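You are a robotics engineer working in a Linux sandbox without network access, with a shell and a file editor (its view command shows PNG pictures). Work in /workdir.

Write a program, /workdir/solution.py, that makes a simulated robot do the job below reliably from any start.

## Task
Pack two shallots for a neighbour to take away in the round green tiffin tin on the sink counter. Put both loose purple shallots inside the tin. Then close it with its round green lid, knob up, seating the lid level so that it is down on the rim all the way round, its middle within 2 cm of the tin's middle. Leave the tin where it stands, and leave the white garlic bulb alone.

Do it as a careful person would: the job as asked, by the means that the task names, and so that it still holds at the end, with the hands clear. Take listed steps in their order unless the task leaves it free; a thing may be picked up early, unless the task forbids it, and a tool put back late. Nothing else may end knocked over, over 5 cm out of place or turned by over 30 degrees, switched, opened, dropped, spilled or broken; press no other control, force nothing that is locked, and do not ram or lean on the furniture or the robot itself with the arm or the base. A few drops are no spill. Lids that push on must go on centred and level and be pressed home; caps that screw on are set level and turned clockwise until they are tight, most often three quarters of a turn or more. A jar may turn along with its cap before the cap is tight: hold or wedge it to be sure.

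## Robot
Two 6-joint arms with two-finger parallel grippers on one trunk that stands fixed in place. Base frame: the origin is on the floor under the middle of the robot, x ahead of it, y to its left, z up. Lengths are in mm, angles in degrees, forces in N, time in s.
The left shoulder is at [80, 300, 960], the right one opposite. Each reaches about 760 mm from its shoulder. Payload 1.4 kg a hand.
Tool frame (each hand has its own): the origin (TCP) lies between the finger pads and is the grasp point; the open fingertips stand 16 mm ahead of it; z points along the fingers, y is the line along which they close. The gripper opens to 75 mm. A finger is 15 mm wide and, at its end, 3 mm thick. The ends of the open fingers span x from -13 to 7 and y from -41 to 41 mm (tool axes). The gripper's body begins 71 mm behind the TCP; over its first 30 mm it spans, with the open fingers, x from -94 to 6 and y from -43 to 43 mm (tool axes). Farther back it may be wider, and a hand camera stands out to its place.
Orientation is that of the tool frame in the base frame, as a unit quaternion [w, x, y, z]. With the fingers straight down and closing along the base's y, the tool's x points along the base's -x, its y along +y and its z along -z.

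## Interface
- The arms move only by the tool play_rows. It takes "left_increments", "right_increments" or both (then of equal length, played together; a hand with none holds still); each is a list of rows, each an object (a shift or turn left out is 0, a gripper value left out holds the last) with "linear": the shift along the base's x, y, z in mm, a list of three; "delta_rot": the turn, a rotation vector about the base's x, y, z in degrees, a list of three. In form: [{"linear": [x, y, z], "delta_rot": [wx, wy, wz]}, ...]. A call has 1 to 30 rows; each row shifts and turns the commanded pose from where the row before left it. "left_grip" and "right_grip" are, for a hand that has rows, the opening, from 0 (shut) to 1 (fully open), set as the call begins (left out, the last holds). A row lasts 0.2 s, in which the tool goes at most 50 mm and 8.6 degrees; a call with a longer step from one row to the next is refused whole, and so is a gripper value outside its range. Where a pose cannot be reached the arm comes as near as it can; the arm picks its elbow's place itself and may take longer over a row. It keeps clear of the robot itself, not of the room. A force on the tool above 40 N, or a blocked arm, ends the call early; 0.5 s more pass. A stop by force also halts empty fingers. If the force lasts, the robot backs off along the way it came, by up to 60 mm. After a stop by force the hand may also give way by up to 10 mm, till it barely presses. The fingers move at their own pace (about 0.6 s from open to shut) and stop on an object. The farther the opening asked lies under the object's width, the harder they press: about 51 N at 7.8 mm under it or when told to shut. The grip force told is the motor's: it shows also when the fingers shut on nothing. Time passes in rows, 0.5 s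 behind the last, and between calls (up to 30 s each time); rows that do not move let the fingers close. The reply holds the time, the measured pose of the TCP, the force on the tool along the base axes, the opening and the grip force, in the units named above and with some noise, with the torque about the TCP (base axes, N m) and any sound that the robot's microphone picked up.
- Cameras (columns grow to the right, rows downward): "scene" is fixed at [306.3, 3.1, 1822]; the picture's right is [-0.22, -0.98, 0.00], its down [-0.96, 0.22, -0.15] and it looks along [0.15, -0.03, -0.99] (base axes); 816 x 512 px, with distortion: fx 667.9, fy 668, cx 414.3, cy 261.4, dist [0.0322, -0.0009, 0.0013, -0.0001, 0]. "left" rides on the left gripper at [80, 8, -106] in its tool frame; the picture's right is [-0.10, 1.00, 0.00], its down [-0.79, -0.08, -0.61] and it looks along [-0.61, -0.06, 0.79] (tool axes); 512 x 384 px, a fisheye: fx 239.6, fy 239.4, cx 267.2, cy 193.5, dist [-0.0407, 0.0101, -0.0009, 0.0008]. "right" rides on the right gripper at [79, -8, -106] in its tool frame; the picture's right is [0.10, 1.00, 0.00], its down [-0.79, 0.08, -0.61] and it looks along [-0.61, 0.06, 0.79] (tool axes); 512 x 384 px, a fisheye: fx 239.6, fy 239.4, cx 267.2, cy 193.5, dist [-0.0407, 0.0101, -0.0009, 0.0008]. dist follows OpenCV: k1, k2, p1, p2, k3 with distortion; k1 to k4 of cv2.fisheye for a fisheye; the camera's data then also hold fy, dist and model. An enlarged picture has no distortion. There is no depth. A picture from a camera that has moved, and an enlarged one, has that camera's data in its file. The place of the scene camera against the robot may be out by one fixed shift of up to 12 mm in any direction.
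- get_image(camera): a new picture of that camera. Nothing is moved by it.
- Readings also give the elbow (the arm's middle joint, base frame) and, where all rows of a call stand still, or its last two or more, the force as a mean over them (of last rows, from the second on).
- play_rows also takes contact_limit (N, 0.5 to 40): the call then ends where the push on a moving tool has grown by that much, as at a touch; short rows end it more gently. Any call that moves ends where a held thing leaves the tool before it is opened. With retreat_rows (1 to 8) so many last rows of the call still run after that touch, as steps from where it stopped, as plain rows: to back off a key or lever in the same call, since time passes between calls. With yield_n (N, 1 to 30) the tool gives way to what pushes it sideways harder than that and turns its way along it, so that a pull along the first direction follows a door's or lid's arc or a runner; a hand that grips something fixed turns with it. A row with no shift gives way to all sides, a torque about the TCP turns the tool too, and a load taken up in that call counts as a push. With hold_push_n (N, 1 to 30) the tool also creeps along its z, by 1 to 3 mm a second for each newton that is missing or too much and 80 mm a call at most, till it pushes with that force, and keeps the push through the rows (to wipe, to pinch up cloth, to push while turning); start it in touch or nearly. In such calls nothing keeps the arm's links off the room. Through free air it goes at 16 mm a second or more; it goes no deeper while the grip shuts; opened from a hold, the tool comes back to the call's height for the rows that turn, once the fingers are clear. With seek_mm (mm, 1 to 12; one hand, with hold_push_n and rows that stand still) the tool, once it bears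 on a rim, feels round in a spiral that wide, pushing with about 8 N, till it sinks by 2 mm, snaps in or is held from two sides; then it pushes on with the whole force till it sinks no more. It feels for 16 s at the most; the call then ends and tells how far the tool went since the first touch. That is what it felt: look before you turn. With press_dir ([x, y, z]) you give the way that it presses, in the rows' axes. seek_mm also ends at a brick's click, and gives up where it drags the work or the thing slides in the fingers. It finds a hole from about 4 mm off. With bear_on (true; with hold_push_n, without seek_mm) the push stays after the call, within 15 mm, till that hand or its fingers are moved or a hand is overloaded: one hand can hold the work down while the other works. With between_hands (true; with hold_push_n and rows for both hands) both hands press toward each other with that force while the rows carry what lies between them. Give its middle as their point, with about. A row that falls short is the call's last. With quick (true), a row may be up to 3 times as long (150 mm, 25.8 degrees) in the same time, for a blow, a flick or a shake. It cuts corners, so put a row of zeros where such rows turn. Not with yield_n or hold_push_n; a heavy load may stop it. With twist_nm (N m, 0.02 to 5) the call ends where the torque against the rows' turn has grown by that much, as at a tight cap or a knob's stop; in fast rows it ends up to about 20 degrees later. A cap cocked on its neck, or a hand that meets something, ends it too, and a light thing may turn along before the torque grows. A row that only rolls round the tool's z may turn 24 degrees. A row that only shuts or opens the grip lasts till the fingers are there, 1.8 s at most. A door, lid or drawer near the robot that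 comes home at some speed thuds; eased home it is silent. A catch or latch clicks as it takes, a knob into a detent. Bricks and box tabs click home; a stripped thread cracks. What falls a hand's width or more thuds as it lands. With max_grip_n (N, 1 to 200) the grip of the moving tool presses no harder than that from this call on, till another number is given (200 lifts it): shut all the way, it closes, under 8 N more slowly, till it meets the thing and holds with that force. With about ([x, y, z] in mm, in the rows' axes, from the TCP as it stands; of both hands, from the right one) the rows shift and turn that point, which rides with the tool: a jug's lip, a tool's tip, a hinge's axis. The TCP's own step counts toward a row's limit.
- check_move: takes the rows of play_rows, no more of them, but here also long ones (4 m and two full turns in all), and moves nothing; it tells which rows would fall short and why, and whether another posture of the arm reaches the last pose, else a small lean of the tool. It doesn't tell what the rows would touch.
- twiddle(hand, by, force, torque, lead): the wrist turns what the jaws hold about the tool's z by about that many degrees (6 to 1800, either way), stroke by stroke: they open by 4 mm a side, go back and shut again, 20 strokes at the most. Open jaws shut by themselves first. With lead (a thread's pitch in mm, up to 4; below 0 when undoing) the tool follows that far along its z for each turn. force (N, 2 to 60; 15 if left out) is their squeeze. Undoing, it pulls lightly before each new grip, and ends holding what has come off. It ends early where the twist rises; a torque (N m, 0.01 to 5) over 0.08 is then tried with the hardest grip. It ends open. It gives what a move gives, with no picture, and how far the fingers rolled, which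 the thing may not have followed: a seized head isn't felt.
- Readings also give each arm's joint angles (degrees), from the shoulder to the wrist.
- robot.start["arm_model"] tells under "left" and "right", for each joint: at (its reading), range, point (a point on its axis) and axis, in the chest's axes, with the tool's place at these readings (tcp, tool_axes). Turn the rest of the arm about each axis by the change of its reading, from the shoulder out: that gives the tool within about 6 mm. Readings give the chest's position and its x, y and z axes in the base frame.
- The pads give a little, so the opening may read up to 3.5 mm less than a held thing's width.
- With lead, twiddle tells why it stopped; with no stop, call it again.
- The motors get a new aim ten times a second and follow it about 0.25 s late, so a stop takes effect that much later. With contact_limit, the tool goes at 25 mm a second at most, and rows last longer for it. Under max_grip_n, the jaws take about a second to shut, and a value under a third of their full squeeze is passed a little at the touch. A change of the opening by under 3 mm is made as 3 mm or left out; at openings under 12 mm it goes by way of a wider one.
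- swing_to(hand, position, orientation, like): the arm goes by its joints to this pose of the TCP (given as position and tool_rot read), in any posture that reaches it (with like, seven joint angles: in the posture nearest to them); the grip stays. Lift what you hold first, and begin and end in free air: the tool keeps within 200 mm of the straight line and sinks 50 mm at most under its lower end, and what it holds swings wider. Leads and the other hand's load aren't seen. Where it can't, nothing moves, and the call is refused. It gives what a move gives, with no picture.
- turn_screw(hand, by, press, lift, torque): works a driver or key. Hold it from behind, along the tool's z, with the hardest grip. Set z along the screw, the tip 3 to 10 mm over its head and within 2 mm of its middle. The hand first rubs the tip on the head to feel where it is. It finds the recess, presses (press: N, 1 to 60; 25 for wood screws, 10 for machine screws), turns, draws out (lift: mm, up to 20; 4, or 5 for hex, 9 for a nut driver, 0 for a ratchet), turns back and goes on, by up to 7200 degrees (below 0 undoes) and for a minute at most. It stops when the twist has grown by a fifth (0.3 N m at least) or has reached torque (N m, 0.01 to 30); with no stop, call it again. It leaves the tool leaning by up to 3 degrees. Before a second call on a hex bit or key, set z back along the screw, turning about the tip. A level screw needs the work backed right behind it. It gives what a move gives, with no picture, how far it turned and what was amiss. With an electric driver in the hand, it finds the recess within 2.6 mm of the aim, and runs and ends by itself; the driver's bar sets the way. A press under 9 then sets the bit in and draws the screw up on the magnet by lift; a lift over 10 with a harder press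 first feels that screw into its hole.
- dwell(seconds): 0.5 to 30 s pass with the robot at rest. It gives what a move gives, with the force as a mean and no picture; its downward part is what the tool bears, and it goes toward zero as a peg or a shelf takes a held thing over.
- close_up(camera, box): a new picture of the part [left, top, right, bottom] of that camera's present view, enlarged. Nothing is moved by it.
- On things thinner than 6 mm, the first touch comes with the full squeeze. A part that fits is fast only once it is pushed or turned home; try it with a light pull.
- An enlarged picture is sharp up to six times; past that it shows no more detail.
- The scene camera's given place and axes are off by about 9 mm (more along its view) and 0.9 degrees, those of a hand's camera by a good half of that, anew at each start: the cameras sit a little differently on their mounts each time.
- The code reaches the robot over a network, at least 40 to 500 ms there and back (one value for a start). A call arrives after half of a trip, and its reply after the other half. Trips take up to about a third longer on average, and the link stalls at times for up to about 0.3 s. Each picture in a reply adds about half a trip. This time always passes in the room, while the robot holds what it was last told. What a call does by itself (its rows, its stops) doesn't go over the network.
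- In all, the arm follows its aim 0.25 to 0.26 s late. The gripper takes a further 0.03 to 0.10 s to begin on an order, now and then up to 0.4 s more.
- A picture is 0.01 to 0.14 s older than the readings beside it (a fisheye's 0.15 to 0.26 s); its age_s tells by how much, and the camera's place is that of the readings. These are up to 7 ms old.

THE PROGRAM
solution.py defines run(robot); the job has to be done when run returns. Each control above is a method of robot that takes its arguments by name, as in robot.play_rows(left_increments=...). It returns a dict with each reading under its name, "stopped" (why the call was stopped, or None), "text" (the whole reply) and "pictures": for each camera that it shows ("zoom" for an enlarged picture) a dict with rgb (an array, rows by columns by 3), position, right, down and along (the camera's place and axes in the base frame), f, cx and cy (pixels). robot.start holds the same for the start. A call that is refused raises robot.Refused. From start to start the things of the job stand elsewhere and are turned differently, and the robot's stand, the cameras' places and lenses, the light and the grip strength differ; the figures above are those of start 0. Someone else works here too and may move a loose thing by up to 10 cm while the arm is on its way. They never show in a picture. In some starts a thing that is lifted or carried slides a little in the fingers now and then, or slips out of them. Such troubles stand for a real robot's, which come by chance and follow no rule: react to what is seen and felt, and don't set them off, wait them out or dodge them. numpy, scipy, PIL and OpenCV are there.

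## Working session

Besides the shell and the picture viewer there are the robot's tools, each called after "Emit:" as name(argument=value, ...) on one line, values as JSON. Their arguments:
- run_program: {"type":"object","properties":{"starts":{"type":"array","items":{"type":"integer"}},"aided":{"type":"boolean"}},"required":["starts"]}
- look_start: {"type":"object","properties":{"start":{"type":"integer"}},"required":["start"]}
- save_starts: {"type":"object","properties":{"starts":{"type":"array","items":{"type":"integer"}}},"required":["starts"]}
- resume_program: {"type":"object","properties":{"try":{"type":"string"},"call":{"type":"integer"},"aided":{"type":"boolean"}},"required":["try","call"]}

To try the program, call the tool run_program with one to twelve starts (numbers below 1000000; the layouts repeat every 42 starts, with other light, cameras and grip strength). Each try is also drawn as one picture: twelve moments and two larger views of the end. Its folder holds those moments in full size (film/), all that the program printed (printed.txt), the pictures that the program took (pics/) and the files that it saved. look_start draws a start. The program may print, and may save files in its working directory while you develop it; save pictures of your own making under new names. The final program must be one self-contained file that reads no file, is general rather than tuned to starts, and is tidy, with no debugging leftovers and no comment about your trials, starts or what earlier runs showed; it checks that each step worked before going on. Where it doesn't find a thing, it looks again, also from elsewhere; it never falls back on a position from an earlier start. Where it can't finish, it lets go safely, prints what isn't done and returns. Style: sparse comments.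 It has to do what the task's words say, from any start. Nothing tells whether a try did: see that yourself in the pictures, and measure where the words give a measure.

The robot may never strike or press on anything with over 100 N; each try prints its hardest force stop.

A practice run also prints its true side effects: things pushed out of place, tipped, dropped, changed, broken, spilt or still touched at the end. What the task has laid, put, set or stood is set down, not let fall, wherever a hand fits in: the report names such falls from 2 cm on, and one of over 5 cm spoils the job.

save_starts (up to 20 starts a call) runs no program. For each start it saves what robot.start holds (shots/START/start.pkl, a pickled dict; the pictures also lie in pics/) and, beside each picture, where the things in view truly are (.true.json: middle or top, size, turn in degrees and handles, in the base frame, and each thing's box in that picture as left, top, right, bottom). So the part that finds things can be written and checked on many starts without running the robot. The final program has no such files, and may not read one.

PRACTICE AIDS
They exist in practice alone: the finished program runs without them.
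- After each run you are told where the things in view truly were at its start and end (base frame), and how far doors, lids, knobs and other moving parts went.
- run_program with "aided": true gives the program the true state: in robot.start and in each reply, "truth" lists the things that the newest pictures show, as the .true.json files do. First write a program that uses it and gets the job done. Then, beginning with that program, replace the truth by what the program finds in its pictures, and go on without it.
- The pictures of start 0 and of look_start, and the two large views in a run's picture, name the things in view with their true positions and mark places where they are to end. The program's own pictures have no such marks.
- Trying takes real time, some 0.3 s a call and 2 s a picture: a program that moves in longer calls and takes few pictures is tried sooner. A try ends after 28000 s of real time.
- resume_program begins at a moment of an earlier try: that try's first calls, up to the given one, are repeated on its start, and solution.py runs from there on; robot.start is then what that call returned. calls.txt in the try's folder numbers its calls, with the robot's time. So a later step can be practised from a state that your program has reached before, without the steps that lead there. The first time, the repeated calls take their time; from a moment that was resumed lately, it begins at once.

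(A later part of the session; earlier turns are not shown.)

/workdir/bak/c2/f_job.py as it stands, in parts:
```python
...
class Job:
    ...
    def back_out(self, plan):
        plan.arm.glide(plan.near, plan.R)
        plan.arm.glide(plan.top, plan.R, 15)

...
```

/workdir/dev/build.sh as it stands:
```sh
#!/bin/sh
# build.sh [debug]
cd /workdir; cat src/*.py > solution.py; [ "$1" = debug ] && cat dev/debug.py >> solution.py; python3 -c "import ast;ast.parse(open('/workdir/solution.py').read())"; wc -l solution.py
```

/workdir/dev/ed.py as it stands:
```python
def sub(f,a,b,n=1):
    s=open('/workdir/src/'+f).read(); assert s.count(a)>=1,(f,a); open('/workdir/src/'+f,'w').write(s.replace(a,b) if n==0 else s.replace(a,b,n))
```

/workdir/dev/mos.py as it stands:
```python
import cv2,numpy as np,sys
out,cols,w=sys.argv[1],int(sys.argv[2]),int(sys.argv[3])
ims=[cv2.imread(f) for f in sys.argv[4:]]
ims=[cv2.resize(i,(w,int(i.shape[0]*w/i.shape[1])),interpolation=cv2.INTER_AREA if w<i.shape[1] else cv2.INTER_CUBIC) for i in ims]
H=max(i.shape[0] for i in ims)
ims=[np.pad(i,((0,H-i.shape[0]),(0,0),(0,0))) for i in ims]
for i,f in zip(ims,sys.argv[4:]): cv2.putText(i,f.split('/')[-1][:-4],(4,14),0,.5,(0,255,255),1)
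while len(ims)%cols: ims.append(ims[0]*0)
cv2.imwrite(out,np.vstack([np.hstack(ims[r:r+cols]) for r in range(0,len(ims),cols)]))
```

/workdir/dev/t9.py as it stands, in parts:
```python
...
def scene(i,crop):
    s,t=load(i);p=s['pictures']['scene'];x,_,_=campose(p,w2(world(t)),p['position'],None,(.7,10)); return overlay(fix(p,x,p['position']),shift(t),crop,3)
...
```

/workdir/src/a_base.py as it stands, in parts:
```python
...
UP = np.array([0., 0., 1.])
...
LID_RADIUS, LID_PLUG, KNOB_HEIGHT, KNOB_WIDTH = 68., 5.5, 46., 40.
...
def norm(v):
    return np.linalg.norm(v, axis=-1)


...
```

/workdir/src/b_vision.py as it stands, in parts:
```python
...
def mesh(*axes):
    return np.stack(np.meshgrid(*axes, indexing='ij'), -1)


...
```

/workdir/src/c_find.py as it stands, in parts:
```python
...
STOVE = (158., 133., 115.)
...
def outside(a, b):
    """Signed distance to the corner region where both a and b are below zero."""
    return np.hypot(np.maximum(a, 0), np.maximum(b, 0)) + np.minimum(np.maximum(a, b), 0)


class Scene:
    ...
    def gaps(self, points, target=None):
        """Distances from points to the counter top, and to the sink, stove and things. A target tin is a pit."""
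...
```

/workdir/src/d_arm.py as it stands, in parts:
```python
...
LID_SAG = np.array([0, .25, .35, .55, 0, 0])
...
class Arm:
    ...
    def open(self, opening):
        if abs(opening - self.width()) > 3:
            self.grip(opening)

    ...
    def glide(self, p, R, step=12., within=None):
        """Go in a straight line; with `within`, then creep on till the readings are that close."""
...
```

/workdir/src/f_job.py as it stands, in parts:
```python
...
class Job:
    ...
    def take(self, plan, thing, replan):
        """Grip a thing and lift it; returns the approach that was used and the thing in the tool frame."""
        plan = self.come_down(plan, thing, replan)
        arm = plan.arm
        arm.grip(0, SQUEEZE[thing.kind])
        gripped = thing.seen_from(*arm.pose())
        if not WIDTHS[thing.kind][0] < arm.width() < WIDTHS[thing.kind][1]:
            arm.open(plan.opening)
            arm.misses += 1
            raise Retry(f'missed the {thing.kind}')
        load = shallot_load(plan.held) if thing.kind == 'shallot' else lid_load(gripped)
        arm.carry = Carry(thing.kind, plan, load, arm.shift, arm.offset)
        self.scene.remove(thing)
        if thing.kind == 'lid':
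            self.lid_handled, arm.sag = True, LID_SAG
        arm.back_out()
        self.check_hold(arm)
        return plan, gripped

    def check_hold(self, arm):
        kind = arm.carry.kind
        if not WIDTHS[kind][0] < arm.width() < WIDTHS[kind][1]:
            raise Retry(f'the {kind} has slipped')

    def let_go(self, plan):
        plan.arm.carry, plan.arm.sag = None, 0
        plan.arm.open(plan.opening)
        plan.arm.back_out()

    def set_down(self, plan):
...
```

View /tmp/m.jpg

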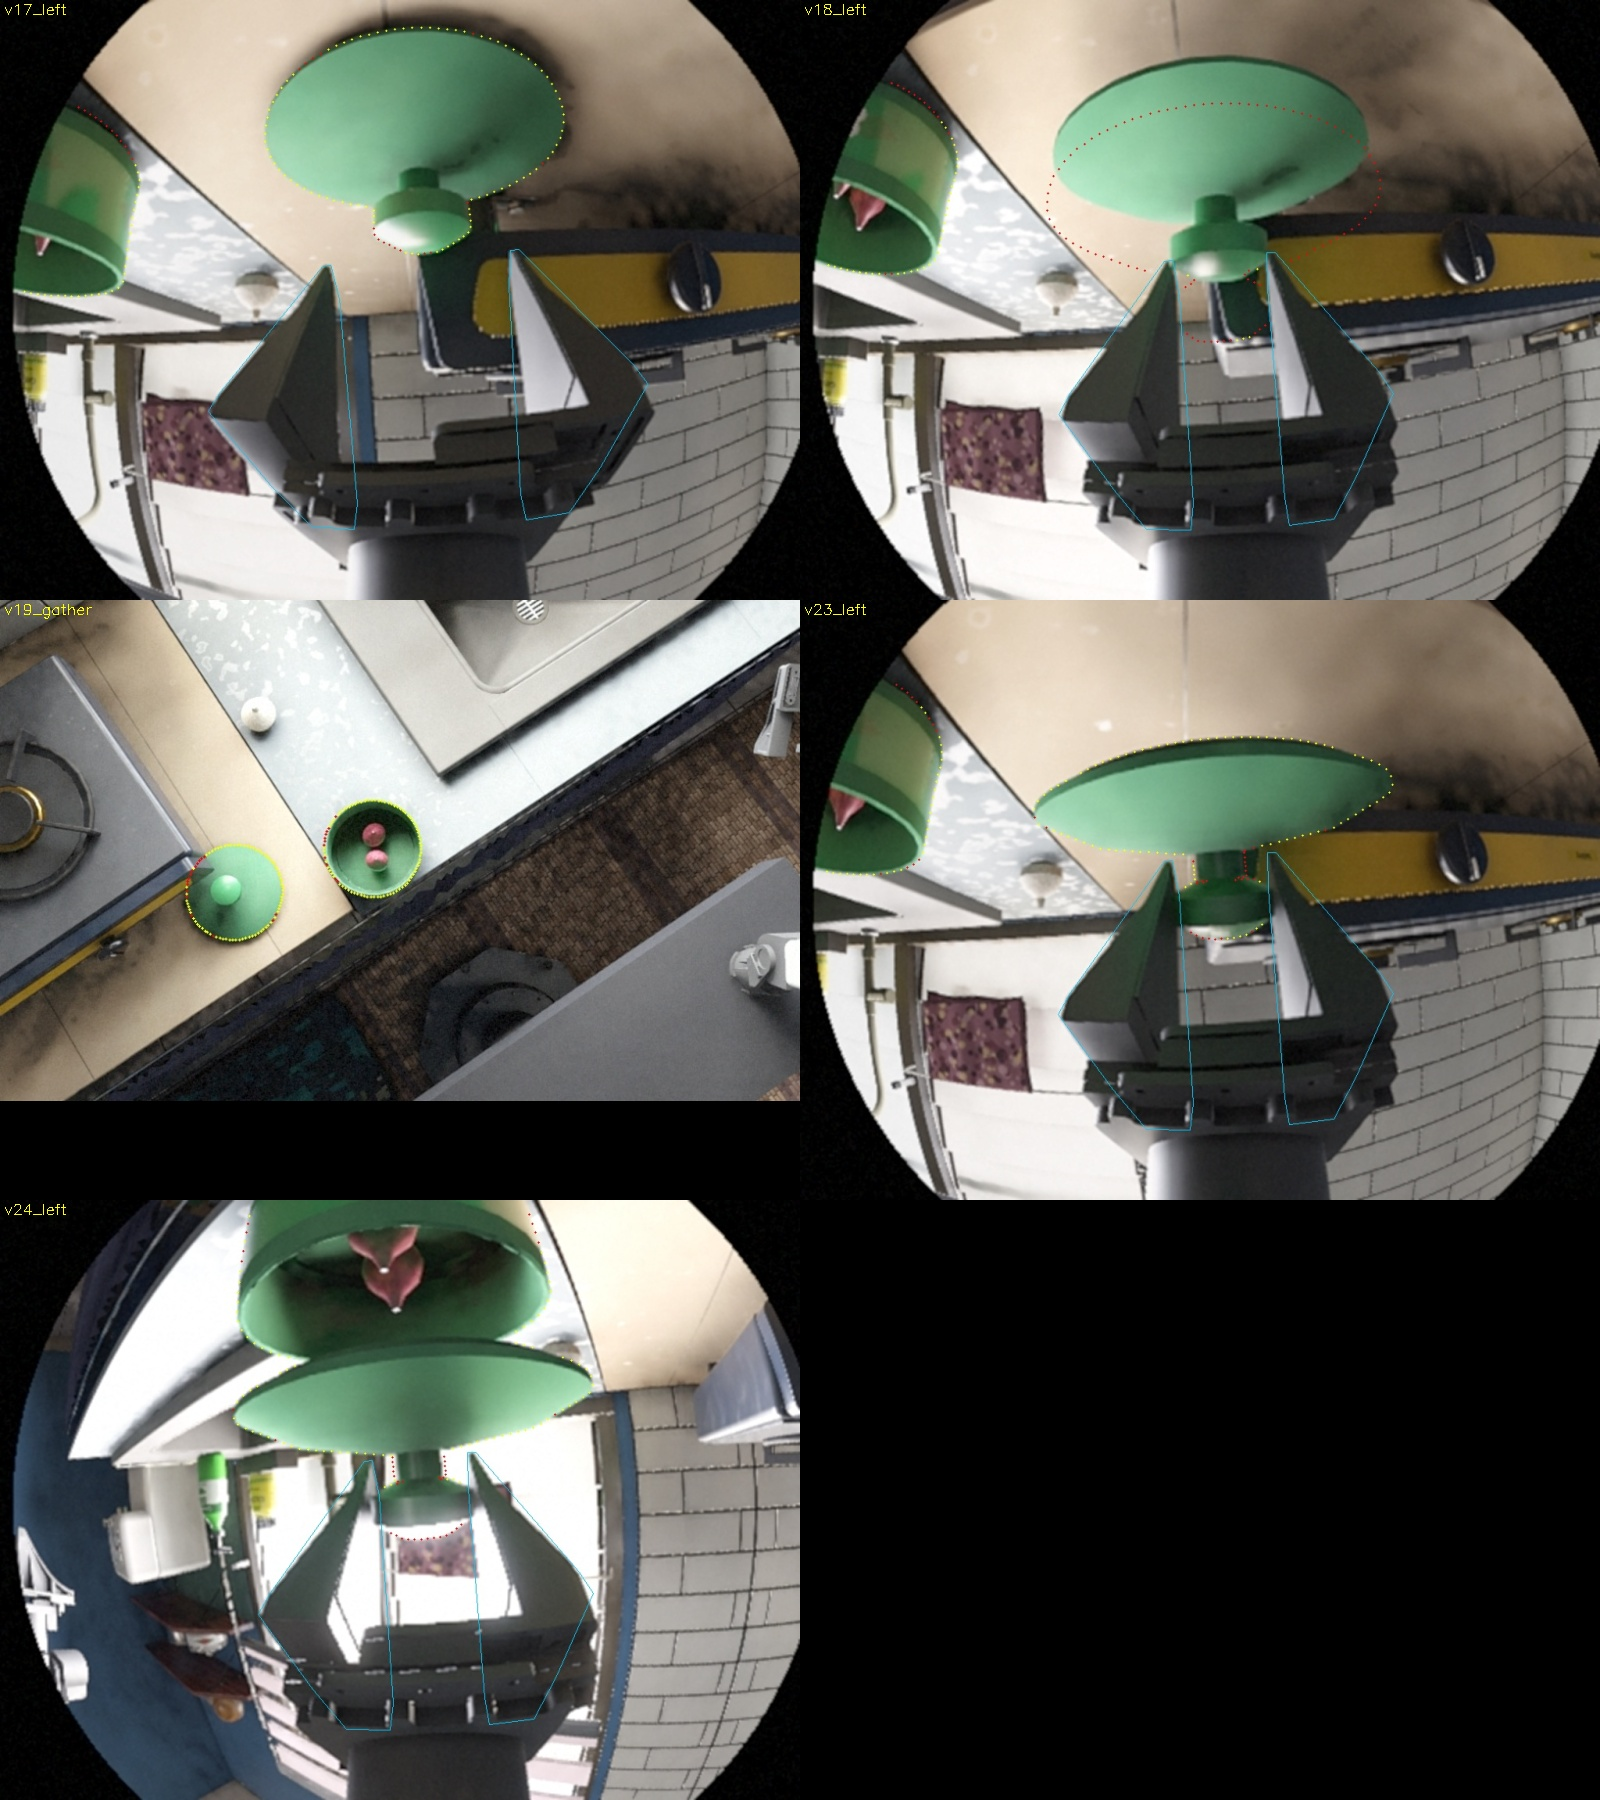

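```bash
cd /workdir; cat > dev/z5.py <<'E'
exec(open('/workdir/dev/lib.py').read())
import re,ast,os
rows=[]
for d in sorted(glob.glob('runs/01[12346]_*')):
    if not os.path.exists(d+'/dbg.txt'): continue
    L=open(d+'/dbg.txt').read().split('\n'); c=None; lid=None; g=None
    for i,l in enumerate(L):
        m=re.search(r"corner \[(.*?)\].*'lid', (\[.*?\])",l)
        if m: c=np.array(m.group(1).split(),float); lid=np.array(eval(m.group(2)))
        if l.startswith('  grip (0, 45'):
            x,y,_=lid-c; gap=outside(STOVE[0]-x,STOVE[1]-y)-68
            nxt=' '.join(L[i+1:i+8]); h=re.search(r'moved \[(.*?)\]',nxt)
            ev='SLIP-lift' if 'left the tool' in L[i+1]+L[i+2] else 'notseen' if 'not seen' in nxt else 'slip-later' if 'left the tool' in ' '.join(L[i+1:i+14]) else ''
            rows.append((gap,d[5:],round(x),round(y),ev,np.array(h.group(1).split(),float)[:5] if h else ''))
rows.sort(key=lambda r:r[0])
for k,r in enumerate(rows):
    if k<14 or r[4]: print('%.0f'%r[0],*r[1:])
print(len(rows))
E
python3 dev/z5.py
```

```text
-38 016_start206 128 132  [ 6.1  0.7 -6.7 -1.9 10.3]
-28 016_start206 118 132 notseen [-0.4  1.4 -2.8  0.  -0.6]
-27 011_start31 124 110  [ 0.4  1.6  1.2  0.2 -0.4]
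-14 012_start17 115 100  [ 0.5 -0.3 -0.5  0.   0.9]
-14 011_start17 114 101  [-0.3  0.2  0.  -0.1 -0. ]
-10 016_start204 112 96  [-0.3  0.4 -0.2 -0.2 -0. ]
-9 013_start147 99 128  [ 1.2  1.3 -1.   0.6  1.5]
-6 011_start36 109 95  [-0.5 -0.3  0.6  0.3 -0.3]
-6 012_start36 109 95  [ 0.6  1.1  0.1 -0.   0. ]
-5 016_start179 102 104 SLIP-lift 
-4 013_start137 102 103  [ 0.6 -0.1  1.4 -0.2  0.1]
-2 012_start4 92 132  [ 0.4  1.8 -0.5  0.2  0.5]
1 016_start179 97 100 slip-later [-0.6 -0.8 -1.1  0.8 -0.3]
2 016_start195 146 64  [ 0.4 -0.3 -0.7 -0.  -0.1]
5 011_start13 85 144 SLIP-lift 
6 016_start209 84 134 SLIP-lift 
35 012_start7 70 80 slip-later [1.  0.5 0.2 0.4 0.2]
79
```

```bash
cd /workdir; for d in 016_start209 011_start13 016_start179 011_start31 012_start17; do echo $d; grep -v truth runs/$d/dbg.txt | grep -B5 -A3 -m1 'grip (0, 45' | cut -c1-170; done; grep -B3 -m1 'grip (0, 45' runs/016_start209/dbg.txt >/dev/null; python3 dev/mos.py /tmp/m.jpg 2 800 $(for d in 016_start209 011_start13 016_start179 011_start31; do n=$(grep -v truth runs/$d/dbg.txt | grep -B6 -m1 'grip (0, 45' | grep -o 'look v[0-9]*' | tail -1 | cut -c7-); ls runs/$d/v${n}_*; done)
```

```text
016_start209
  glide t 201.8 to [491.7 212.1 934.1] err [ 0.3 -1.7 -5.7] [-0.5  0.4 -0.1] F [-1.3, -0.3, -0.2] w 74.5 3 calls 4
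look v17 right dx [-0.7  0.5 -1. ] dr [-0.1  0.   0.1] z 0.4 -> shift [-13.5  14.2  -9.9] twist [ 0.9  2.4 -2.6] tin:0.00/0.00 lid:1.00/0.98 th [[0.0, 0.0], [1.2, -1.0]]
  plan right cost 0.5 gap 18.2 [-1.2 52.7  0.  18.1 -0.5] end [498.1 217.4 902.6]
  glide t 203.9 to [494.5 213.1 924.7] err [-0.9  1.4  0.8] [0.4 0.1 0.4] F [6.2, 7.7, 1.4] w 74.5 3 calls 1
  glide t 208.9 to [498.1 217.4 902.6] err [-1.   0.5  2.1] [0.  0.2 0.4] F [6.4, 7.8, 0.0] w 74.5 2 calls 3
  grip (0, 45.0) w 38.9 39.2 at [497.7 218.4 907.1] F [5.3, 7.5, 0.9]
  glide t 214.1 to [492.9 211.2 934.1] err [-1.  -1.7 -7.8] [-0.7  0.4 -0.1] F [-2.0, -1.2, -2.8] w 38.9  calls 1
    text stopped in row 6 (right hand): the held thing left the tool; the commanded pose is now the measured one
   !! follow the right arm stopped: stopped in row 6 (right hand): the held thing left the tool; the commanded pose is now the measured one
011_start13
  glide t 220.3 to [582.4 209.8 934. ] err [1.2 0.5 1.9] [ 0.1 -0.1  0. ] F [-0.8, -0.1, 2.1] w 75.1 3 calls 1
look v17 left dx [ 0.1 -1.3  0.2] dr [ 0.1  0.  -0.1] z 0.5 -> shift [ 31.5   3.6 -13.5] twist [ 0.9  3.  -3.8] tin:1.00/0.83 lid:1.00/0.85 th [[-0.2, 1.9], [0.0, 1.0]]
  plan left cost 0.4 gap 18.4 [-0.1 55.1  0.   0.  -0. ] end [582.5 210.8 902.5]
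  glide t 223.2 to [582.5 210.8 924.5] err [-0.6  0.1 -1.5] [-0.  -0.  -0.1] F [-0.2, -0.7, 1.8] w 75.1 3 calls 1
  glide t 225.4 to [582.5 210.8 902.5] err [0.6 0.9 0.6] [0.1 0.  0.2] F [-0.1, -0.5, 1.5] w 75.1 2 calls 1
  grip (0, 45.0) w 38.9 42.8 at [583.  212.2 901.8] F [-0.9, 0.5, 1.0]
  glide t 231.1 to [582.5 210.8 934. ] err [-5.6 -1.3 -7.7] [ 0.4  1.6 -0.4] F [1.3, 0.3, -3.4] w 38.9  calls 1
    text stopped in row 7 (left hand): the held thing left the tool; the commanded pose is now the measured one
   !! glide the left arm stopped: stopped in row 7 (left hand): the held thing left the tool; the commanded pose is now the measured one
016_start179
  glide t 191.4 to [519.  150.5 934.3] err [ 0.9 -0.6  4. ] [ 0.2 -0.2 -0.1] F [4.5, 4.5, -0.9] w 75.1 3 calls 3
look v14 right dx [ 0.3  0.9 -1.4] dr [-0.1  0.3  0.1] z 0.5 -> shift [  8.2 -25.4 -28.5] twist [ 3.3  5.9 -1.5] tin:0.02/0.00 lid:1.00/0.95 th [[-0.1, -0.2], [-0.7, -2.0
  plan right cost 0.3 gap 18.0 [-1.4 50.9  0.  15.9  0.3] end [523.4 153.5 902.8]
  glide t 196.0 to [519.8 150.  924.8] err [-1.   0.2 -1.7] [-0.1  0.1  0. ] F [-7.3, -8.8, -1.4] w 75.1 3 calls 2
  glide t 198.1 to [523.4 153.5 902.8] err [-0.7  0.1  2.6] [-0.1  0.2 -0.1] F [-1.1, -1.7, 0.9] w 75.1 2 calls 1
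  grip (0, 45.0) w 38.9 41.3 at [522.9 153.7 900.2] F [-2.5, -2.4, 0.4]
    text stopped in row 7 (right hand): the held thing left the tool; the commanded pose is now the measured one
   !! follow the right arm stopped: stopped in row 7 (right hand): the held thing left the tool; the commanded pose is now the measured one
   !! glide the right arm stopped: stopped in row 7 (right hand): the held thing left the tool; the commanded pose is now the measured one
011_start31
  glide t 191.5 to [541.6 174.1 933.9] err [-0.4  0.4 -1. ] [0.2 0.2 0.1] F [-0.2, 0.7, -0.4] w 75.0 3 calls 2
look v17 right dx [-0.   1.4 -0.6] dr [-0.1  0.6  0.1] z 0.9 -> shift [ 3.1  9.5 -0.5] twist [ 1.2 -0.8  0.1] tin:0.18/0.62 lid:1.00/0.95 th [[-0.3, -1.2], [0.4, -1.7]]
  plan right cost 0.5 gap 15.9 [-0.2 56.3  0.  20.   2. ] end [548.4 178.7 902.4]
  glide t 198.1 to [543.9 174.2 924.5] err [1.9 0.8 2.7] [ 0.2 -0.4 -0.2] F [-5.2, -4.8, -0.9] w 75.0 3 calls 4
  glide t 201.8 to [548.4 178.7 902.4] err [-0.4  1.5 -1.1] [0.2 0.1 0. ] F [-4.6, -4.7, 1.0] w 75.0 2 calls 2
  grip (0, 45.0) w 38.8 50.1 at [548.4 180.8 899.8] F [-6.7, -5.5, -0.2]
  glide t 206.8 to [541.9 172.4 933.9] err [ -2.2  -3.  -11. ] [-1.2  1.1  0.1] F [3.8, 4.2, -2.2] w 38.8  calls 1
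  glide t 208.9 to [532.7 166.1 972.4] err [-1.9 -2.2 -9.3] [-1.   1.1  0.2] F [-3.8, -3.4, -3.8] w 38.8  calls 1
look v18 right dx [-0.1 -0.6 -0.5] dr [0.  0.  0.1] z 0.4 -> shift [ 3.   8.9 -0.9] twist [ 1.2 -0.8  0.2] tin:0.25/0.55 lid:0.87/0.87 th [[0.3, 1.5]]
012_start17
  glide t 153.0 to [588.6 234.7 934.7] err [-0.  -0.1  3. ] [ 0.2 -0.6  0.3] F [-0.7, 0.9, 1.6] w 74.9 3 calls 1
look v14 left dx [ 0. -0. -0.] dr [ 0.  -0.1  0. ] z 0.2 -> shift [ 5.9 19.2 -4. ] twist [-1.5  1.1 -0.3] tin:0.69/0.69 lid:0.92/0.96 th [[0.1, 0.2], [-0.1, -0.2]]
  plan left cost 0.2 gap 17.6 [ 2.2 44.4  0.   0.  -0.6] end [588.5 234.5 903.2]
  glide t 155.0 to [588.5 234.5 925.3] err [-0.1  1.2 -0.3] [ 0.   0.1 -0.1] F [0.4, 0.9, 0.5] w 74.9 3 calls 1
  glide t 156.8 to [588.5 234.5 903.2] err [ 0.  -0.6 -0.2] [-0.1  0.  -0.1] F [-1.0, 0.4, 2.3] w 74.9 2 calls 1
  grip (0, 45.0) w 38.8 43.2 at [588.9 233.9 901. ] F [-1.4, 0.2, 1.4]
  glide t 161.9 to [588.5 234.5 934.7] err [-3.8  1.1 -4.3] [ 0.2  0.7 -0.1] F [0.0, -0.3, -3.4] w 38.8  calls 1
  glide t 163.9 to [588.4 233.9 973.2] err [-4.9 -0.1 -3.7] [ 0.   1.4 -0.1] F [0.3, 0.4, -3.4] w 38.8  calls 1
look v15 left dx [ 0.  -0.1 -0.9] dr [-0.1  0.1  0.1] z 0.3 -> shift [ 5.9 19.1 -4.9] twist [-1.6  1.3 -0.2] tin:0.73/0.85 lid:0.81/0.84 th [[-0.1, 0.3]]
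```

View /tmp/m.jpg

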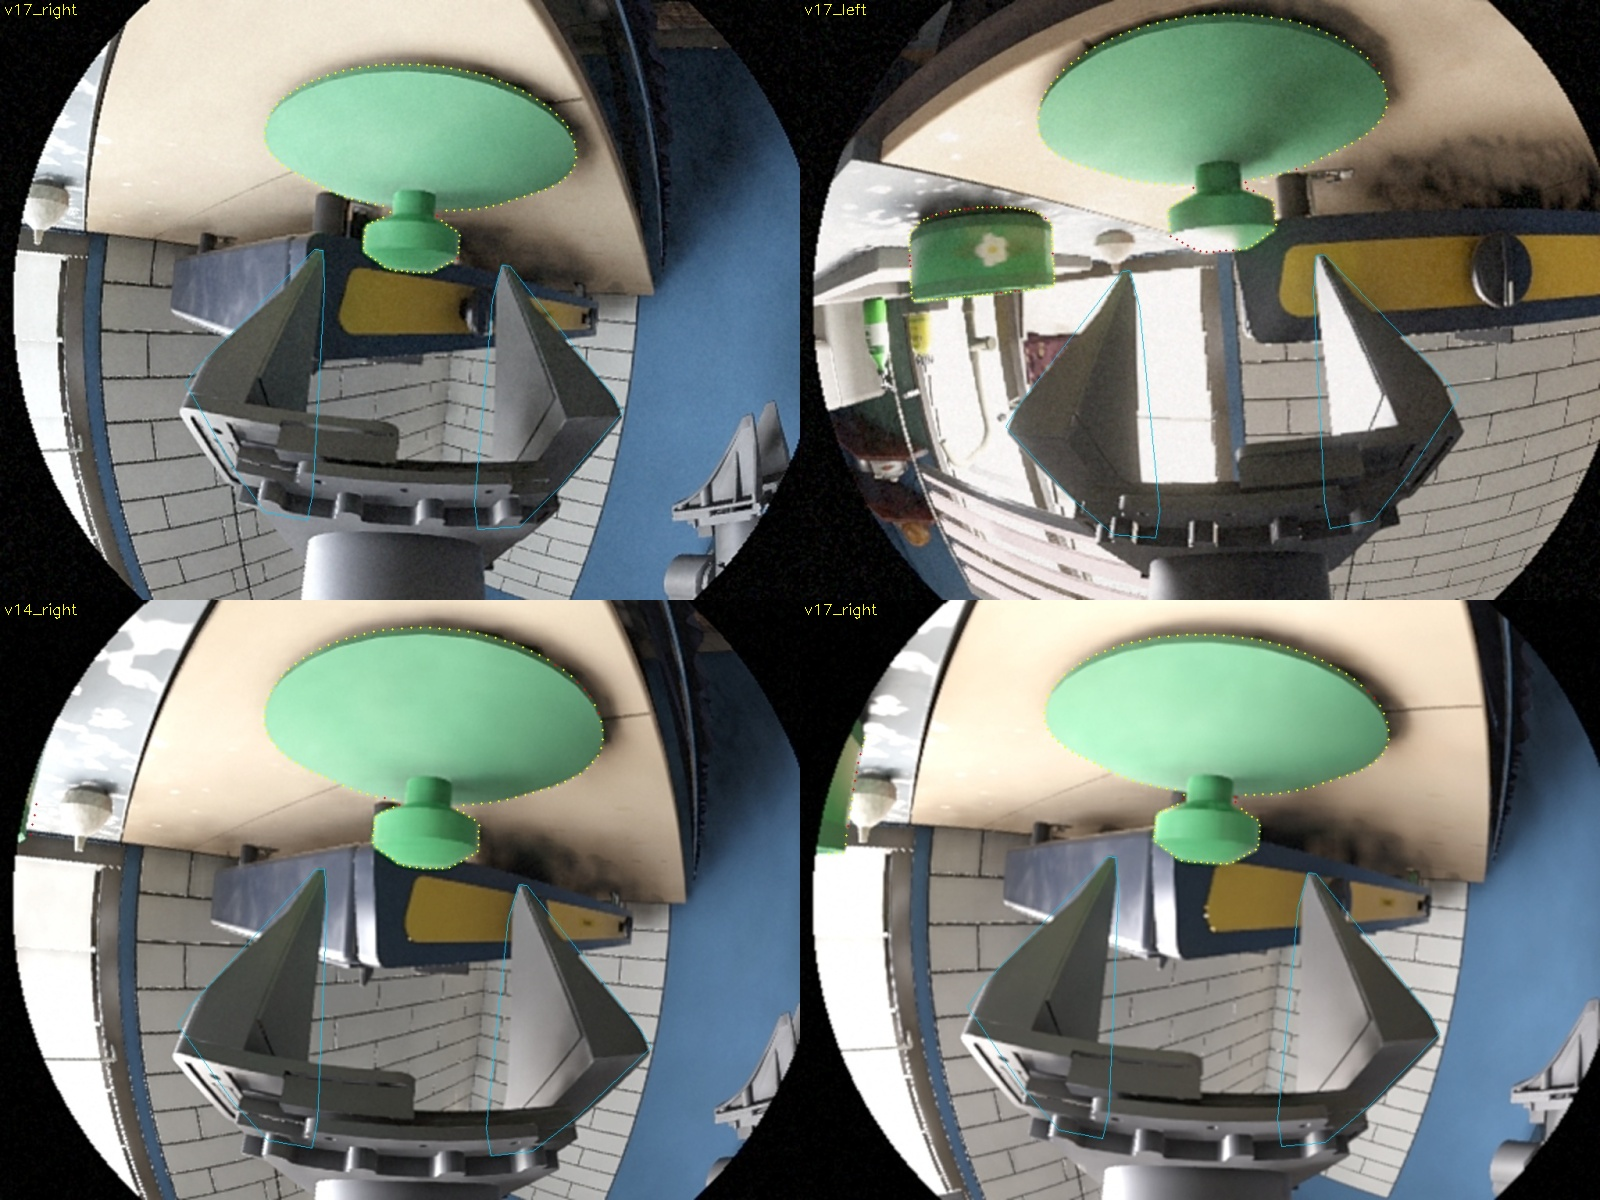

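```bash
cd /workdir; python3 - <<'E'
exec(open('/workdir/dev/ed.py').read())
sub('f_job.py','''            self.lid_handled, arm.sag = True, LID_SAG
        arm.back_out()
        self.check_hold(arm)
        return plan, gripped
''','''            self.lid_handled, arm.sag = True, LID_SAG
            self.draw_out(plan, thing)
        arm.back_out()
        self.check_hold(arm)
        return plan, gripped

    def draw_out(self, plan, lid):
        """Take a lid away from the stove before it is lifted, as its rim may lie under the stove's edge."""
        ways = mesh(*[np.arange(-72, 1, 4.)] * 2, [0.]).reshape(-1, 3)
        _, (_, from_stove, *_) = self.scene.gaps(lid.p + ways)
        way = ways[np.argmax(np.minimum(from_stove, LID_RADIUS + 15) - .2 * norm(ways))]
        if way.any():
            plan.end, plan.near, plan.top = plan.end + way, plan.near + way, plan.top + way
            plan.arm.glide(plan.end + 10 * UP, plan.R, 6)
''')
E
sh dev/build.sh debug; awk 'length>120' src/*.py
```

```text
1423 solution.py
```

Emit:
run_program(starts=[206,209,179,13,31,203,204,147,210,211,212,213], aided=true)

```text
start 206: the program ran to its end; ended at 232 s after 93 calls; force stops 0; side effects: none; picture: runs/017_start206/film.png
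truly, at the start (base frame, mm): shallot middle [603.0, 128.0, 880.0], turned 66.0 degrees; tiffin top [490.0, 50.0, 864.0], turned -90.0 degrees; shallot middle [507.0, -72.0, 881.0], turned 78.0 degrees; tiffin lid middle [487.0, 190.0, 888.0], turned -90.0 degrees; tiffin tin middle [490.0, 50.0, 890.0], turned -90.0 degrees; right stove knob middle [564.0, 403.0, 932.0], turned to -0.0 degrees (shut 0.0, open 160.0); garlic bulb middle [750.0, 80.0, 884.0], turned -90.0 degrees
truly, at the end (base frame, mm): tiffin lid middle [491.0, 51.0, 943.0], turned -107.0 degrees; tiffin tin middle [490.0, 50.0, 890.0], turned -90.0 degrees; right stove knob middle [564.0, 403.0, 932.0], turned to -0.0 degrees (shut 0.0, open 160.0)
truly, parts that move: right stove knob turns from 0 (shut) to 160 (open) degrees: -0 at the start, -0 to -0 on the way, -0 at the end; left stove knob turns from 0 (shut) to 160 (open) degrees: -0 at the start, -0 to -0 on the way, -0 at the end
Done: both shallots are in the tin and the lid is seated.

start 209: the program ran to its end; ended at 238 s after 104 calls; force stops 0; side effects: none; picture: runs/017_start209/film.png
truly, at the start (base frame, mm): shallot middle [609.0, 89.0, 880.0], turned -44.0 degrees; tiffin top [581.0, -44.0, 864.0], turned -2.0 degrees; shallot middle [459.0, -89.0, 881.0], turned 77.0 degrees; tiffin lid middle [485.0, 146.0, 888.0], turned -175.0 degrees; tiffin tin middle [581.0, -44.0, 890.0], turned -2.0 degrees; right stove knob middle [564.0, 353.0, 932.0], turned to -0.0 degrees (shut 0.0, open 160.0); garlic bulb middle [750.0, 30.0, 884.0], turned -90.0 degrees
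truly, at the end (base frame, mm): shallot middle [605.0, -56.0, 884.0], turned -29.0 degrees; tiffin top [581.0, -44.0, 864.0], turned -3.0 degrees; shallot middle [576.0, -42.0, 885.0], turned 42.0 degrees; tiffin lid middle [581.0, -45.0, 943.0], turned 164.0 degrees; tiffin tin middle [581.0, -44.0, 890.0], turned -3.0 degrees; right stove knob middle [564.0, 353.0, 932.0], turned to -0.0 degrees (shut 0.0, open 160.0)
truly, parts that move: right stove knob turns from 0 (shut) to 160 (open) degrees: -0 at the start, -0 to -0 on the way, -0 at the end; left stove knob turns from 0 (shut) to 160 (open) degrees: -0 at the start, -0 to -0 on the way, -0 at the end
Done: both shallots are in the tin and the lid is seated.

start 179: the program ran to its end; ended at 306 s after 128 calls; force stops 0; side effects: none; picture: runs/017_start179/film.png
truly, at the start (base frame, mm): shallot middle [647.0, 88.0, 880.0], turned 145.0 degrees; tiffin top [584.0, -40.0, 864.0], turned 85.0 degrees; shallot middle [503.0, -148.0, 881.0], turned 7.0 degrees; tiffin lid middle [526.0, 169.0, 888.0], turned 12.0 degrees; tiffin tin middle [584.0, -40.0, 890.0], turned 85.0 degrees; right stove knob middle [564.0, 353.0, 932.0], turned to -0.0 degrees (shut 0.0, open 160.0); garlic bulb middle [750.0, 30.0, 884.0], turned -90.0 degrees
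truly, at the end (base frame, mm): shallot middle [606.0, -54.0, 884.0], turned 122.0 degrees; tiffin top [584.0, -40.0, 864.0], turned 85.0 degrees; shallot middle [591.0, -19.0, 885.0], turned 98.0 degrees; tiffin lid middle [586.0, -41.0, 943.0], turned -6.0 degrees; tiffin tin middle [584.0, -40.0, 890.0], turned 85.0 degrees; right stove knob middle [564.0, 353.0, 932.0], turned to -0.0 degrees (shut 0.0, open 160.0); left stove knob middle [550.0, 753.0, 932.0], turned to -0.0 degrees (shut 0.0, open 160.0)
truly, parts that move: right stove knob turns from 0 (shut) to 160 (open) degrees: -0 at the start, -0 to -0 on the way, -0 at the end; left stove knob turns from 0 (shut) to 160 (open) degrees: -0 at the start, -0 to -0 on the way, -0 at the end
Done: both shallots are in the tin and the lid is seated.

start 13: the program ran to its end; ended at 290 s after 118 calls; force stops 0; side effects: none; picture: runs/017_start13/film.png
truly, at the start (base frame, mm): shallot middle [650.0, 117.0, 880.0], turned 102.0 degrees; tiffin top [637.0, -15.0, 864.0], turned -10.0 degrees; shallot middle [504.0, -239.0, 881.0], turned -178.0 degrees; tiffin lid middle [532.0, 153.0, 888.0], turned -89.0 degrees; tiffin tin middle [637.0, -15.0, 890.0], turned -10.0 degrees; right stove knob middle [614.0, 353.0, 932.0], turned to -0.0 degrees (shut 0.0, open 160.0)
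truly, at the end (base frame, mm): shallot middle [661.0, -30.0, 884.0], turned 111.0 degrees; tiffin top [637.0, -15.0, 864.0], turned -10.0 degrees; shallot middle [643.0, 12.0, 885.0], turned -157.0 degrees; tiffin lid middle [635.0, -14.0, 943.0], turned -108.0 degrees; tiffin tin middle [637.0, -15.0, 890.0], turned -10.0 degrees; right stove knob middle [614.0, 353.0, 932.0], turned to -0.0 degrees (shut 0.0, open 160.0); left stove knob middle [600.0, 753.0, 932.0], turned to -0.0 degrees (shut 0.0, open 160.0)
truly, parts that move: right stove knob turns from 0 (shut) to 160 (open) degrees: -0 at the start, -0 to -0 on the way, -0 at the end; left stove knob turns from 0 (shut) to 160 (open) degrees: -0 at the start, -0 to -0 on the way, -0 at the end; right counter curtain fold slides from 0 (shut) to 410 (open) mm: 0 at the start, 0 to 0 on the way, 0 at the end
Done: both shallots are in the tin and the lid is seated.

start 31: the program ran to its end; ended at 237 s after 97 calls; force stops 0; side effects: none; picture: runs/017_start31/film.png
truly, at the start (base frame, mm): shallot middle [604.0, 77.0, 880.0], turned -53.0 degrees; tiffin top [624.0, -29.0, 864.0], turned 4.0 degrees; shallot middle [487.0, -230.0, 881.0], turned 175.0 degrees; tiffin lid middle [487.0, 140.0, 888.0], turned -90.0 degrees; tiffin tin middle [624.0, -29.0, 890.0], turned 4.0 degrees; right stove knob middle [564.0, 353.0, 932.0], turned to -0.0 degrees (shut 0.0, open 160.0); garlic bulb middle [750.0, 30.0, 884.0], turned -90.0 degrees
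truly, at the end (base frame, mm): shallot middle [647.0, -44.0, 884.0], turned -27.0 degrees; shallot middle [629.0, 0.0, 885.0], turned -177.0 degrees; tiffin lid middle [624.0, -28.0, 943.0], turned -110.0 degrees; tiffin tin middle [624.0, -29.0, 890.0], turned 4.0 degrees; right stove knob middle [564.0, 353.0, 932.0], turned to -0.0 degrees (shut 0.0, open 160.0)
truly, parts that move: right stove knob turns from 0 (shut) to 160 (open) degrees: -0 at the start, -0 to -0 on the way, -0 at the end; left stove knob turns from 0 (shut) to 160 (open) degrees: -0 at the start, -0 to -0 on the way, -0 at the end; right counter curtain fold slides from 0 (shut) to 410 (open) mm: 0 at the start, 0 to 0 on the way, 0 at the end
Done: both shallots are in the tin and the lid is seated.

start 203: the program ran to its end; ended at 224 s after 103 calls; force stops 0; side effects: none; picture: runs/017_start203/film.png
truly, at the start (base frame, mm): shallot middle [665.0, -35.0, 880.0], turned -126.0 degrees; tiffin top [542.0, -71.0, 864.0], turned 88.0 degrees; shallot middle [442.0, -220.0, 881.0], turned 77.0 degrees; tiffin lid middle [485.0, 93.0, 888.0], turned 90.0 degrees; tiffin tin middle [542.0, -71.0, 890.0], turned 88.0 degrees; right stove knob middle [564.0, 303.0, 932.0], turned to -0.0 degrees (shut 0.0, open 160.0); left stove knob middle [550.0, 703.0, 932.0], turned to -0.0 degrees (shut 0.0, open 160.0)
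truly, at the end (base frame, mm): shallot middle [526.0, -73.0, 884.0], turned -147.0 degrees; tiffin top [540.0, -72.0, 864.0], turned 88.0 degrees; shallot middle [566.0, -60.0, 885.0], turned 97.0 degrees; tiffin lid middle [541.0, -72.0, 943.0], turned 71.0 degrees; tiffin tin middle [540.0, -72.0, 890.0], turned 88.0 degrees; right stove knob middle [564.0, 303.0, 932.0], turned to -0.0 degrees (shut 0.0, open 160.0)
truly, parts that move: right stove knob turns from 0 (shut) to 160 (open) degrees: -0 at the start, -0 to -0 on the way, -0 at the end; left stove knob turns from 0 (shut) to 160 (open) degrees: -0 at the start, -0 to -0 on the way, -0 at the end; right counter curtain fold slides from 0 (shut) to 410 (open) mm: 0 at the start, 0 to 0 on the way, 0 at the end
Done: both shallots are in the tin and the lid is seated.

start 204: the program ran to its end; ended at 262 s after 113 calls; force stops 0; side effects: none; picture: runs/017_start204/film.png
truly, at the start (base frame, mm): shallot middle [713.0, 80.0, 880.0], turned -131.0 degrees; tiffin top [626.0, -59.0, 864.0], turned 79.0 degrees; shallot middle [541.0, -185.0, 881.0], turned -11.0 degrees; tiffin lid middle [584.0, 163.0, 888.0], turned -164.0 degrees; tiffin tin middle [626.0, -59.0, 890.0], turned 79.0 degrees; right stove knob middle [614.0, 353.0, 932.0], turned to -0.0 degrees (shut 0.0, open 160.0)
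truly, at the end (base frame, mm): shallot middle [651.0, -74.0, 884.0], turned -179.0 degrees; tiffin top [626.0, -59.0, 864.0], turned 79.0 degrees; shallot middle [628.0, -30.0, 885.0], turned 8.0 degrees; tiffin lid middle [626.0, -58.0, 943.0], turned 177.0 degrees; tiffin tin middle [626.0, -59.0, 890.0], turned 79.0 degrees; right stove knob middle [614.0, 353.0, 932.0], turned to -0.0 degrees (shut 0.0, open 160.0)
truly, parts that move: right stove knob turns from 0 (shut) to 160 (open) degrees: -0 at the start, -0 to -0 on the way, -0 at the end; left stove knob turns from 0 (shut) to 160 (open) degrees: -0 at the start, -0 to -0 on the way, -0 at the end
Done: both shallots are in the tin and the lid is seated.

start 147: the program ran to its end; ended at 244 s after 109 calls; force stops 0; side effects: none; picture: runs/017_start147/film.png
truly, at the start (base frame, mm): shallot middle [595.0, 113.0, 880.0], turned 100.0 degrees; tiffin top [538.0, -19.0, 864.0], turned 6.0 degrees; shallot middle [467.0, -135.0, 881.0], turned 165.0 degrees; tiffin lid middle [487.0, 140.0, 888.0], turned -90.0 degrees; tiffin tin middle [538.0, -19.0, 890.0], turned 6.0 degrees; right stove knob middle [564.0, 353.0, 932.0], turned to -0.0 degrees (shut 0.0, open 160.0); garlic bulb middle [750.0, 30.0, 884.0], turned -90.0 degrees
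truly, at the end (base frame, mm): tiffin lid middle [538.0, -20.0, 943.0], turned -100.0 degrees; tiffin tin middle [538.0, -19.0, 890.0], turned 6.0 degrees; right stove knob middle [564.0, 353.0, 932.0], turned to -0.0 degrees (shut 0.0, open 160.0)
truly, parts that move: right stove knob turns from 0 (shut) to 160 (open) degrees: -0 at the start, -0 to -0 on the way, -0 at the end; left stove knob turns from 0 (shut) to 160 (open) degrees: -0 at the start, -0 to -0 on the way, -0 at the end
Done: both shallots are in the tin and the lid is seated.

start 210: the program ran to its end; ended at 331 s after 132 calls; force stops 0; side effects: none; picture: runs/017_start210/film.png
truly, at the start (base frame, mm): shallot middle [634.0, 95.0, 880.0], turned 75.0 degrees; tiffin top [561.0, -110.0, 864.0], turned 62.0 degrees; shallot middle [508.0, -247.0, 881.0], turned 38.0 degrees; tiffin lid middle [482.0, 104.0, 888.0], turned -179.0 degrees; tiffin tin middle [561.0, -110.0, 890.0], turned 62.0 degrees
truly, at the end (base frame, mm): shallot middle [576.0, -112.0, 884.0], turned 71.0 degrees; tiffin top [561.0, -110.0, 864.0], turned 62.0 degrees; shallot middle [527.0, -125.0, 885.0], turned 50.0 degrees; tiffin lid middle [561.0, -111.0, 943.0], turned 168.0 degrees; tiffin tin middle [561.0, -110.0, 890.0], turned 62.0 degrees
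truly, parts that move: right stove knob turns from 0 (shut) to 160 (open) degrees: -0 at the start, -0 to -0 on the way, -0 at the end; left stove knob turns from 0 (shut) to 160 (open) degrees: -0 at the start, -0 to -0 on the way, -0 at the end; right counter curtain fold slides from 0 (shut) to 410 (open) mm: 0 at the start, 0 to 0 on the way, 0 at the end
Trying again: the lid is not where it was.
Done: both shallots are in the tin and the lid is seated.

start 211: the program ran to its end; ended at 262 s after 111 calls; force stops 0; side effects: none; picture: runs/017_start211/film.png
truly, at the start (base frame, mm): shallot middle [669.0, 88.0, 880.0], turned -63.0 degrees; tiffin top [483.0, -41.0, 864.0], turned 77.0 degrees; shallot middle [512.0, -161.0, 881.0], turned 164.0 degrees; tiffin lid middle [496.0, 169.0, 888.0], turned 21.0 degrees; tiffin tin middle [483.0, -41.0, 890.0], turned 77.0 degrees; right stove knob middle [564.0, 353.0, 932.0], turned to -0.0 degrees (shut 0.0, open 160.0); garlic bulb middle [750.0, 30.0, 884.0], turned -90.0 degrees
truly, at the end (base frame, mm): shallot middle [489.0, -45.0, 884.0], turned -92.0 degrees; tiffin lid middle [481.0, -41.0, 943.0], turned 21.0 degrees; tiffin tin middle [481.0, -42.0, 890.0], turned 77.0 degrees; right stove knob middle [564.0, 353.0, 932.0], turned to -0.0 degrees (shut 0.0, open 160.0)
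truly, parts that move: right stove knob turns from 0 (shut) to 160 (open) degrees: -0 at the start, -0 to -0 on the way, -0 at the end; left stove knob turns from 0 (shut) to 160 (open) degrees: -0 at the start, -0 to -0 on the way, -0 at the end
Trying again: the lid is not where it was.
Done: both shallots are in the tin and the lid is seated.

start 212: the program ran to its end; ended at 202 s after 87 calls; force stops 0; side effects: none; picture: runs/017_start212/film.png
truly, at the start (base frame, mm): shallot middle [543.0, -34.0, 880.0], turned -99.0 degrees; tiffin top [440.0, 0.0, 864.0], turned -90.0 degrees; shallot middle [454.0, -183.0, 881.0], turned 146.0 degrees; tiffin lid middle [448.0, 149.0, 888.0], turned 103.0 degrees; tiffin tin middle [440.0, 0.0, 890.0], turned -90.0 degrees; garlic bulb middle [700.0, 30.0, 884.0], turned -90.0 degrees
truly, at the end (base frame, mm): tiffin lid middle [442.0, -1.0, 943.0], turned 86.0 degrees; tiffin tin middle [440.0, 0.0, 890.0], turned -90.0 degrees
truly, parts that move: right stove knob turns from 0 (shut) to 160 (open) degrees: -0 at the start, -0 to -0 on the way, -0 at the end; left stove knob turns from 0 (shut) to 160 (open) degrees: -0 at the start, -0 to -0 on the way, -0 at the end
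Done: both shallots are in the tin and the lid is seated.

start 213: the program ran to its end; ended at 294 s after 128 calls; force stops 0; side effects: none; picture: runs/017_start213/film.png
truly, at the start (base frame, mm): shallot middle [700.0, 57.0, 880.0], turned 144.0 degrees; tiffin top [637.0, -69.0, 864.0], turned 17.0 degrees; shallot middle [528.0, -266.0, 881.0], turned 127.0 degrees; tiffin lid middle [558.0, 109.0, 888.0], turned 166.0 degrees; tiffin tin middle [637.0, -69.0, 890.0], turned 17.0 degrees; right stove knob middle [614.0, 353.0, 932.0], turned to -0.0 degrees (shut 0.0, open 160.0)
truly, at the end (base frame, mm): shallot middle [663.0, -91.0, 884.0], turned 154.0 degrees; tiffin top [637.0, -69.0, 864.0], turned 17.0 degrees; shallot middle [651.0, -38.0, 885.0], turned 137.0 degrees; tiffin lid middle [638.0, -70.0, 943.0], turned 156.0 degrees; tiffin tin middle [637.0, -69.0, 890.0], turned 17.0 degrees
truly, parts that move: right stove knob turns from 0 (shut) to 160 (open) degrees: -0 at the start, -0 to -0 on the way, -0 at the end; left stove knob turns from 0 (shut) to 160 (open) degrees: -0 at the start, -0 to -0 on the way, -0 at the end; right counter curtain fold slides from 0 (shut) to 410 (open) mm: 0 at the start, 0 to 0 on the way, 0 at the end
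Trying again: missed the shallot.
Done: both shallots are in the tin and the lid is seated.
```

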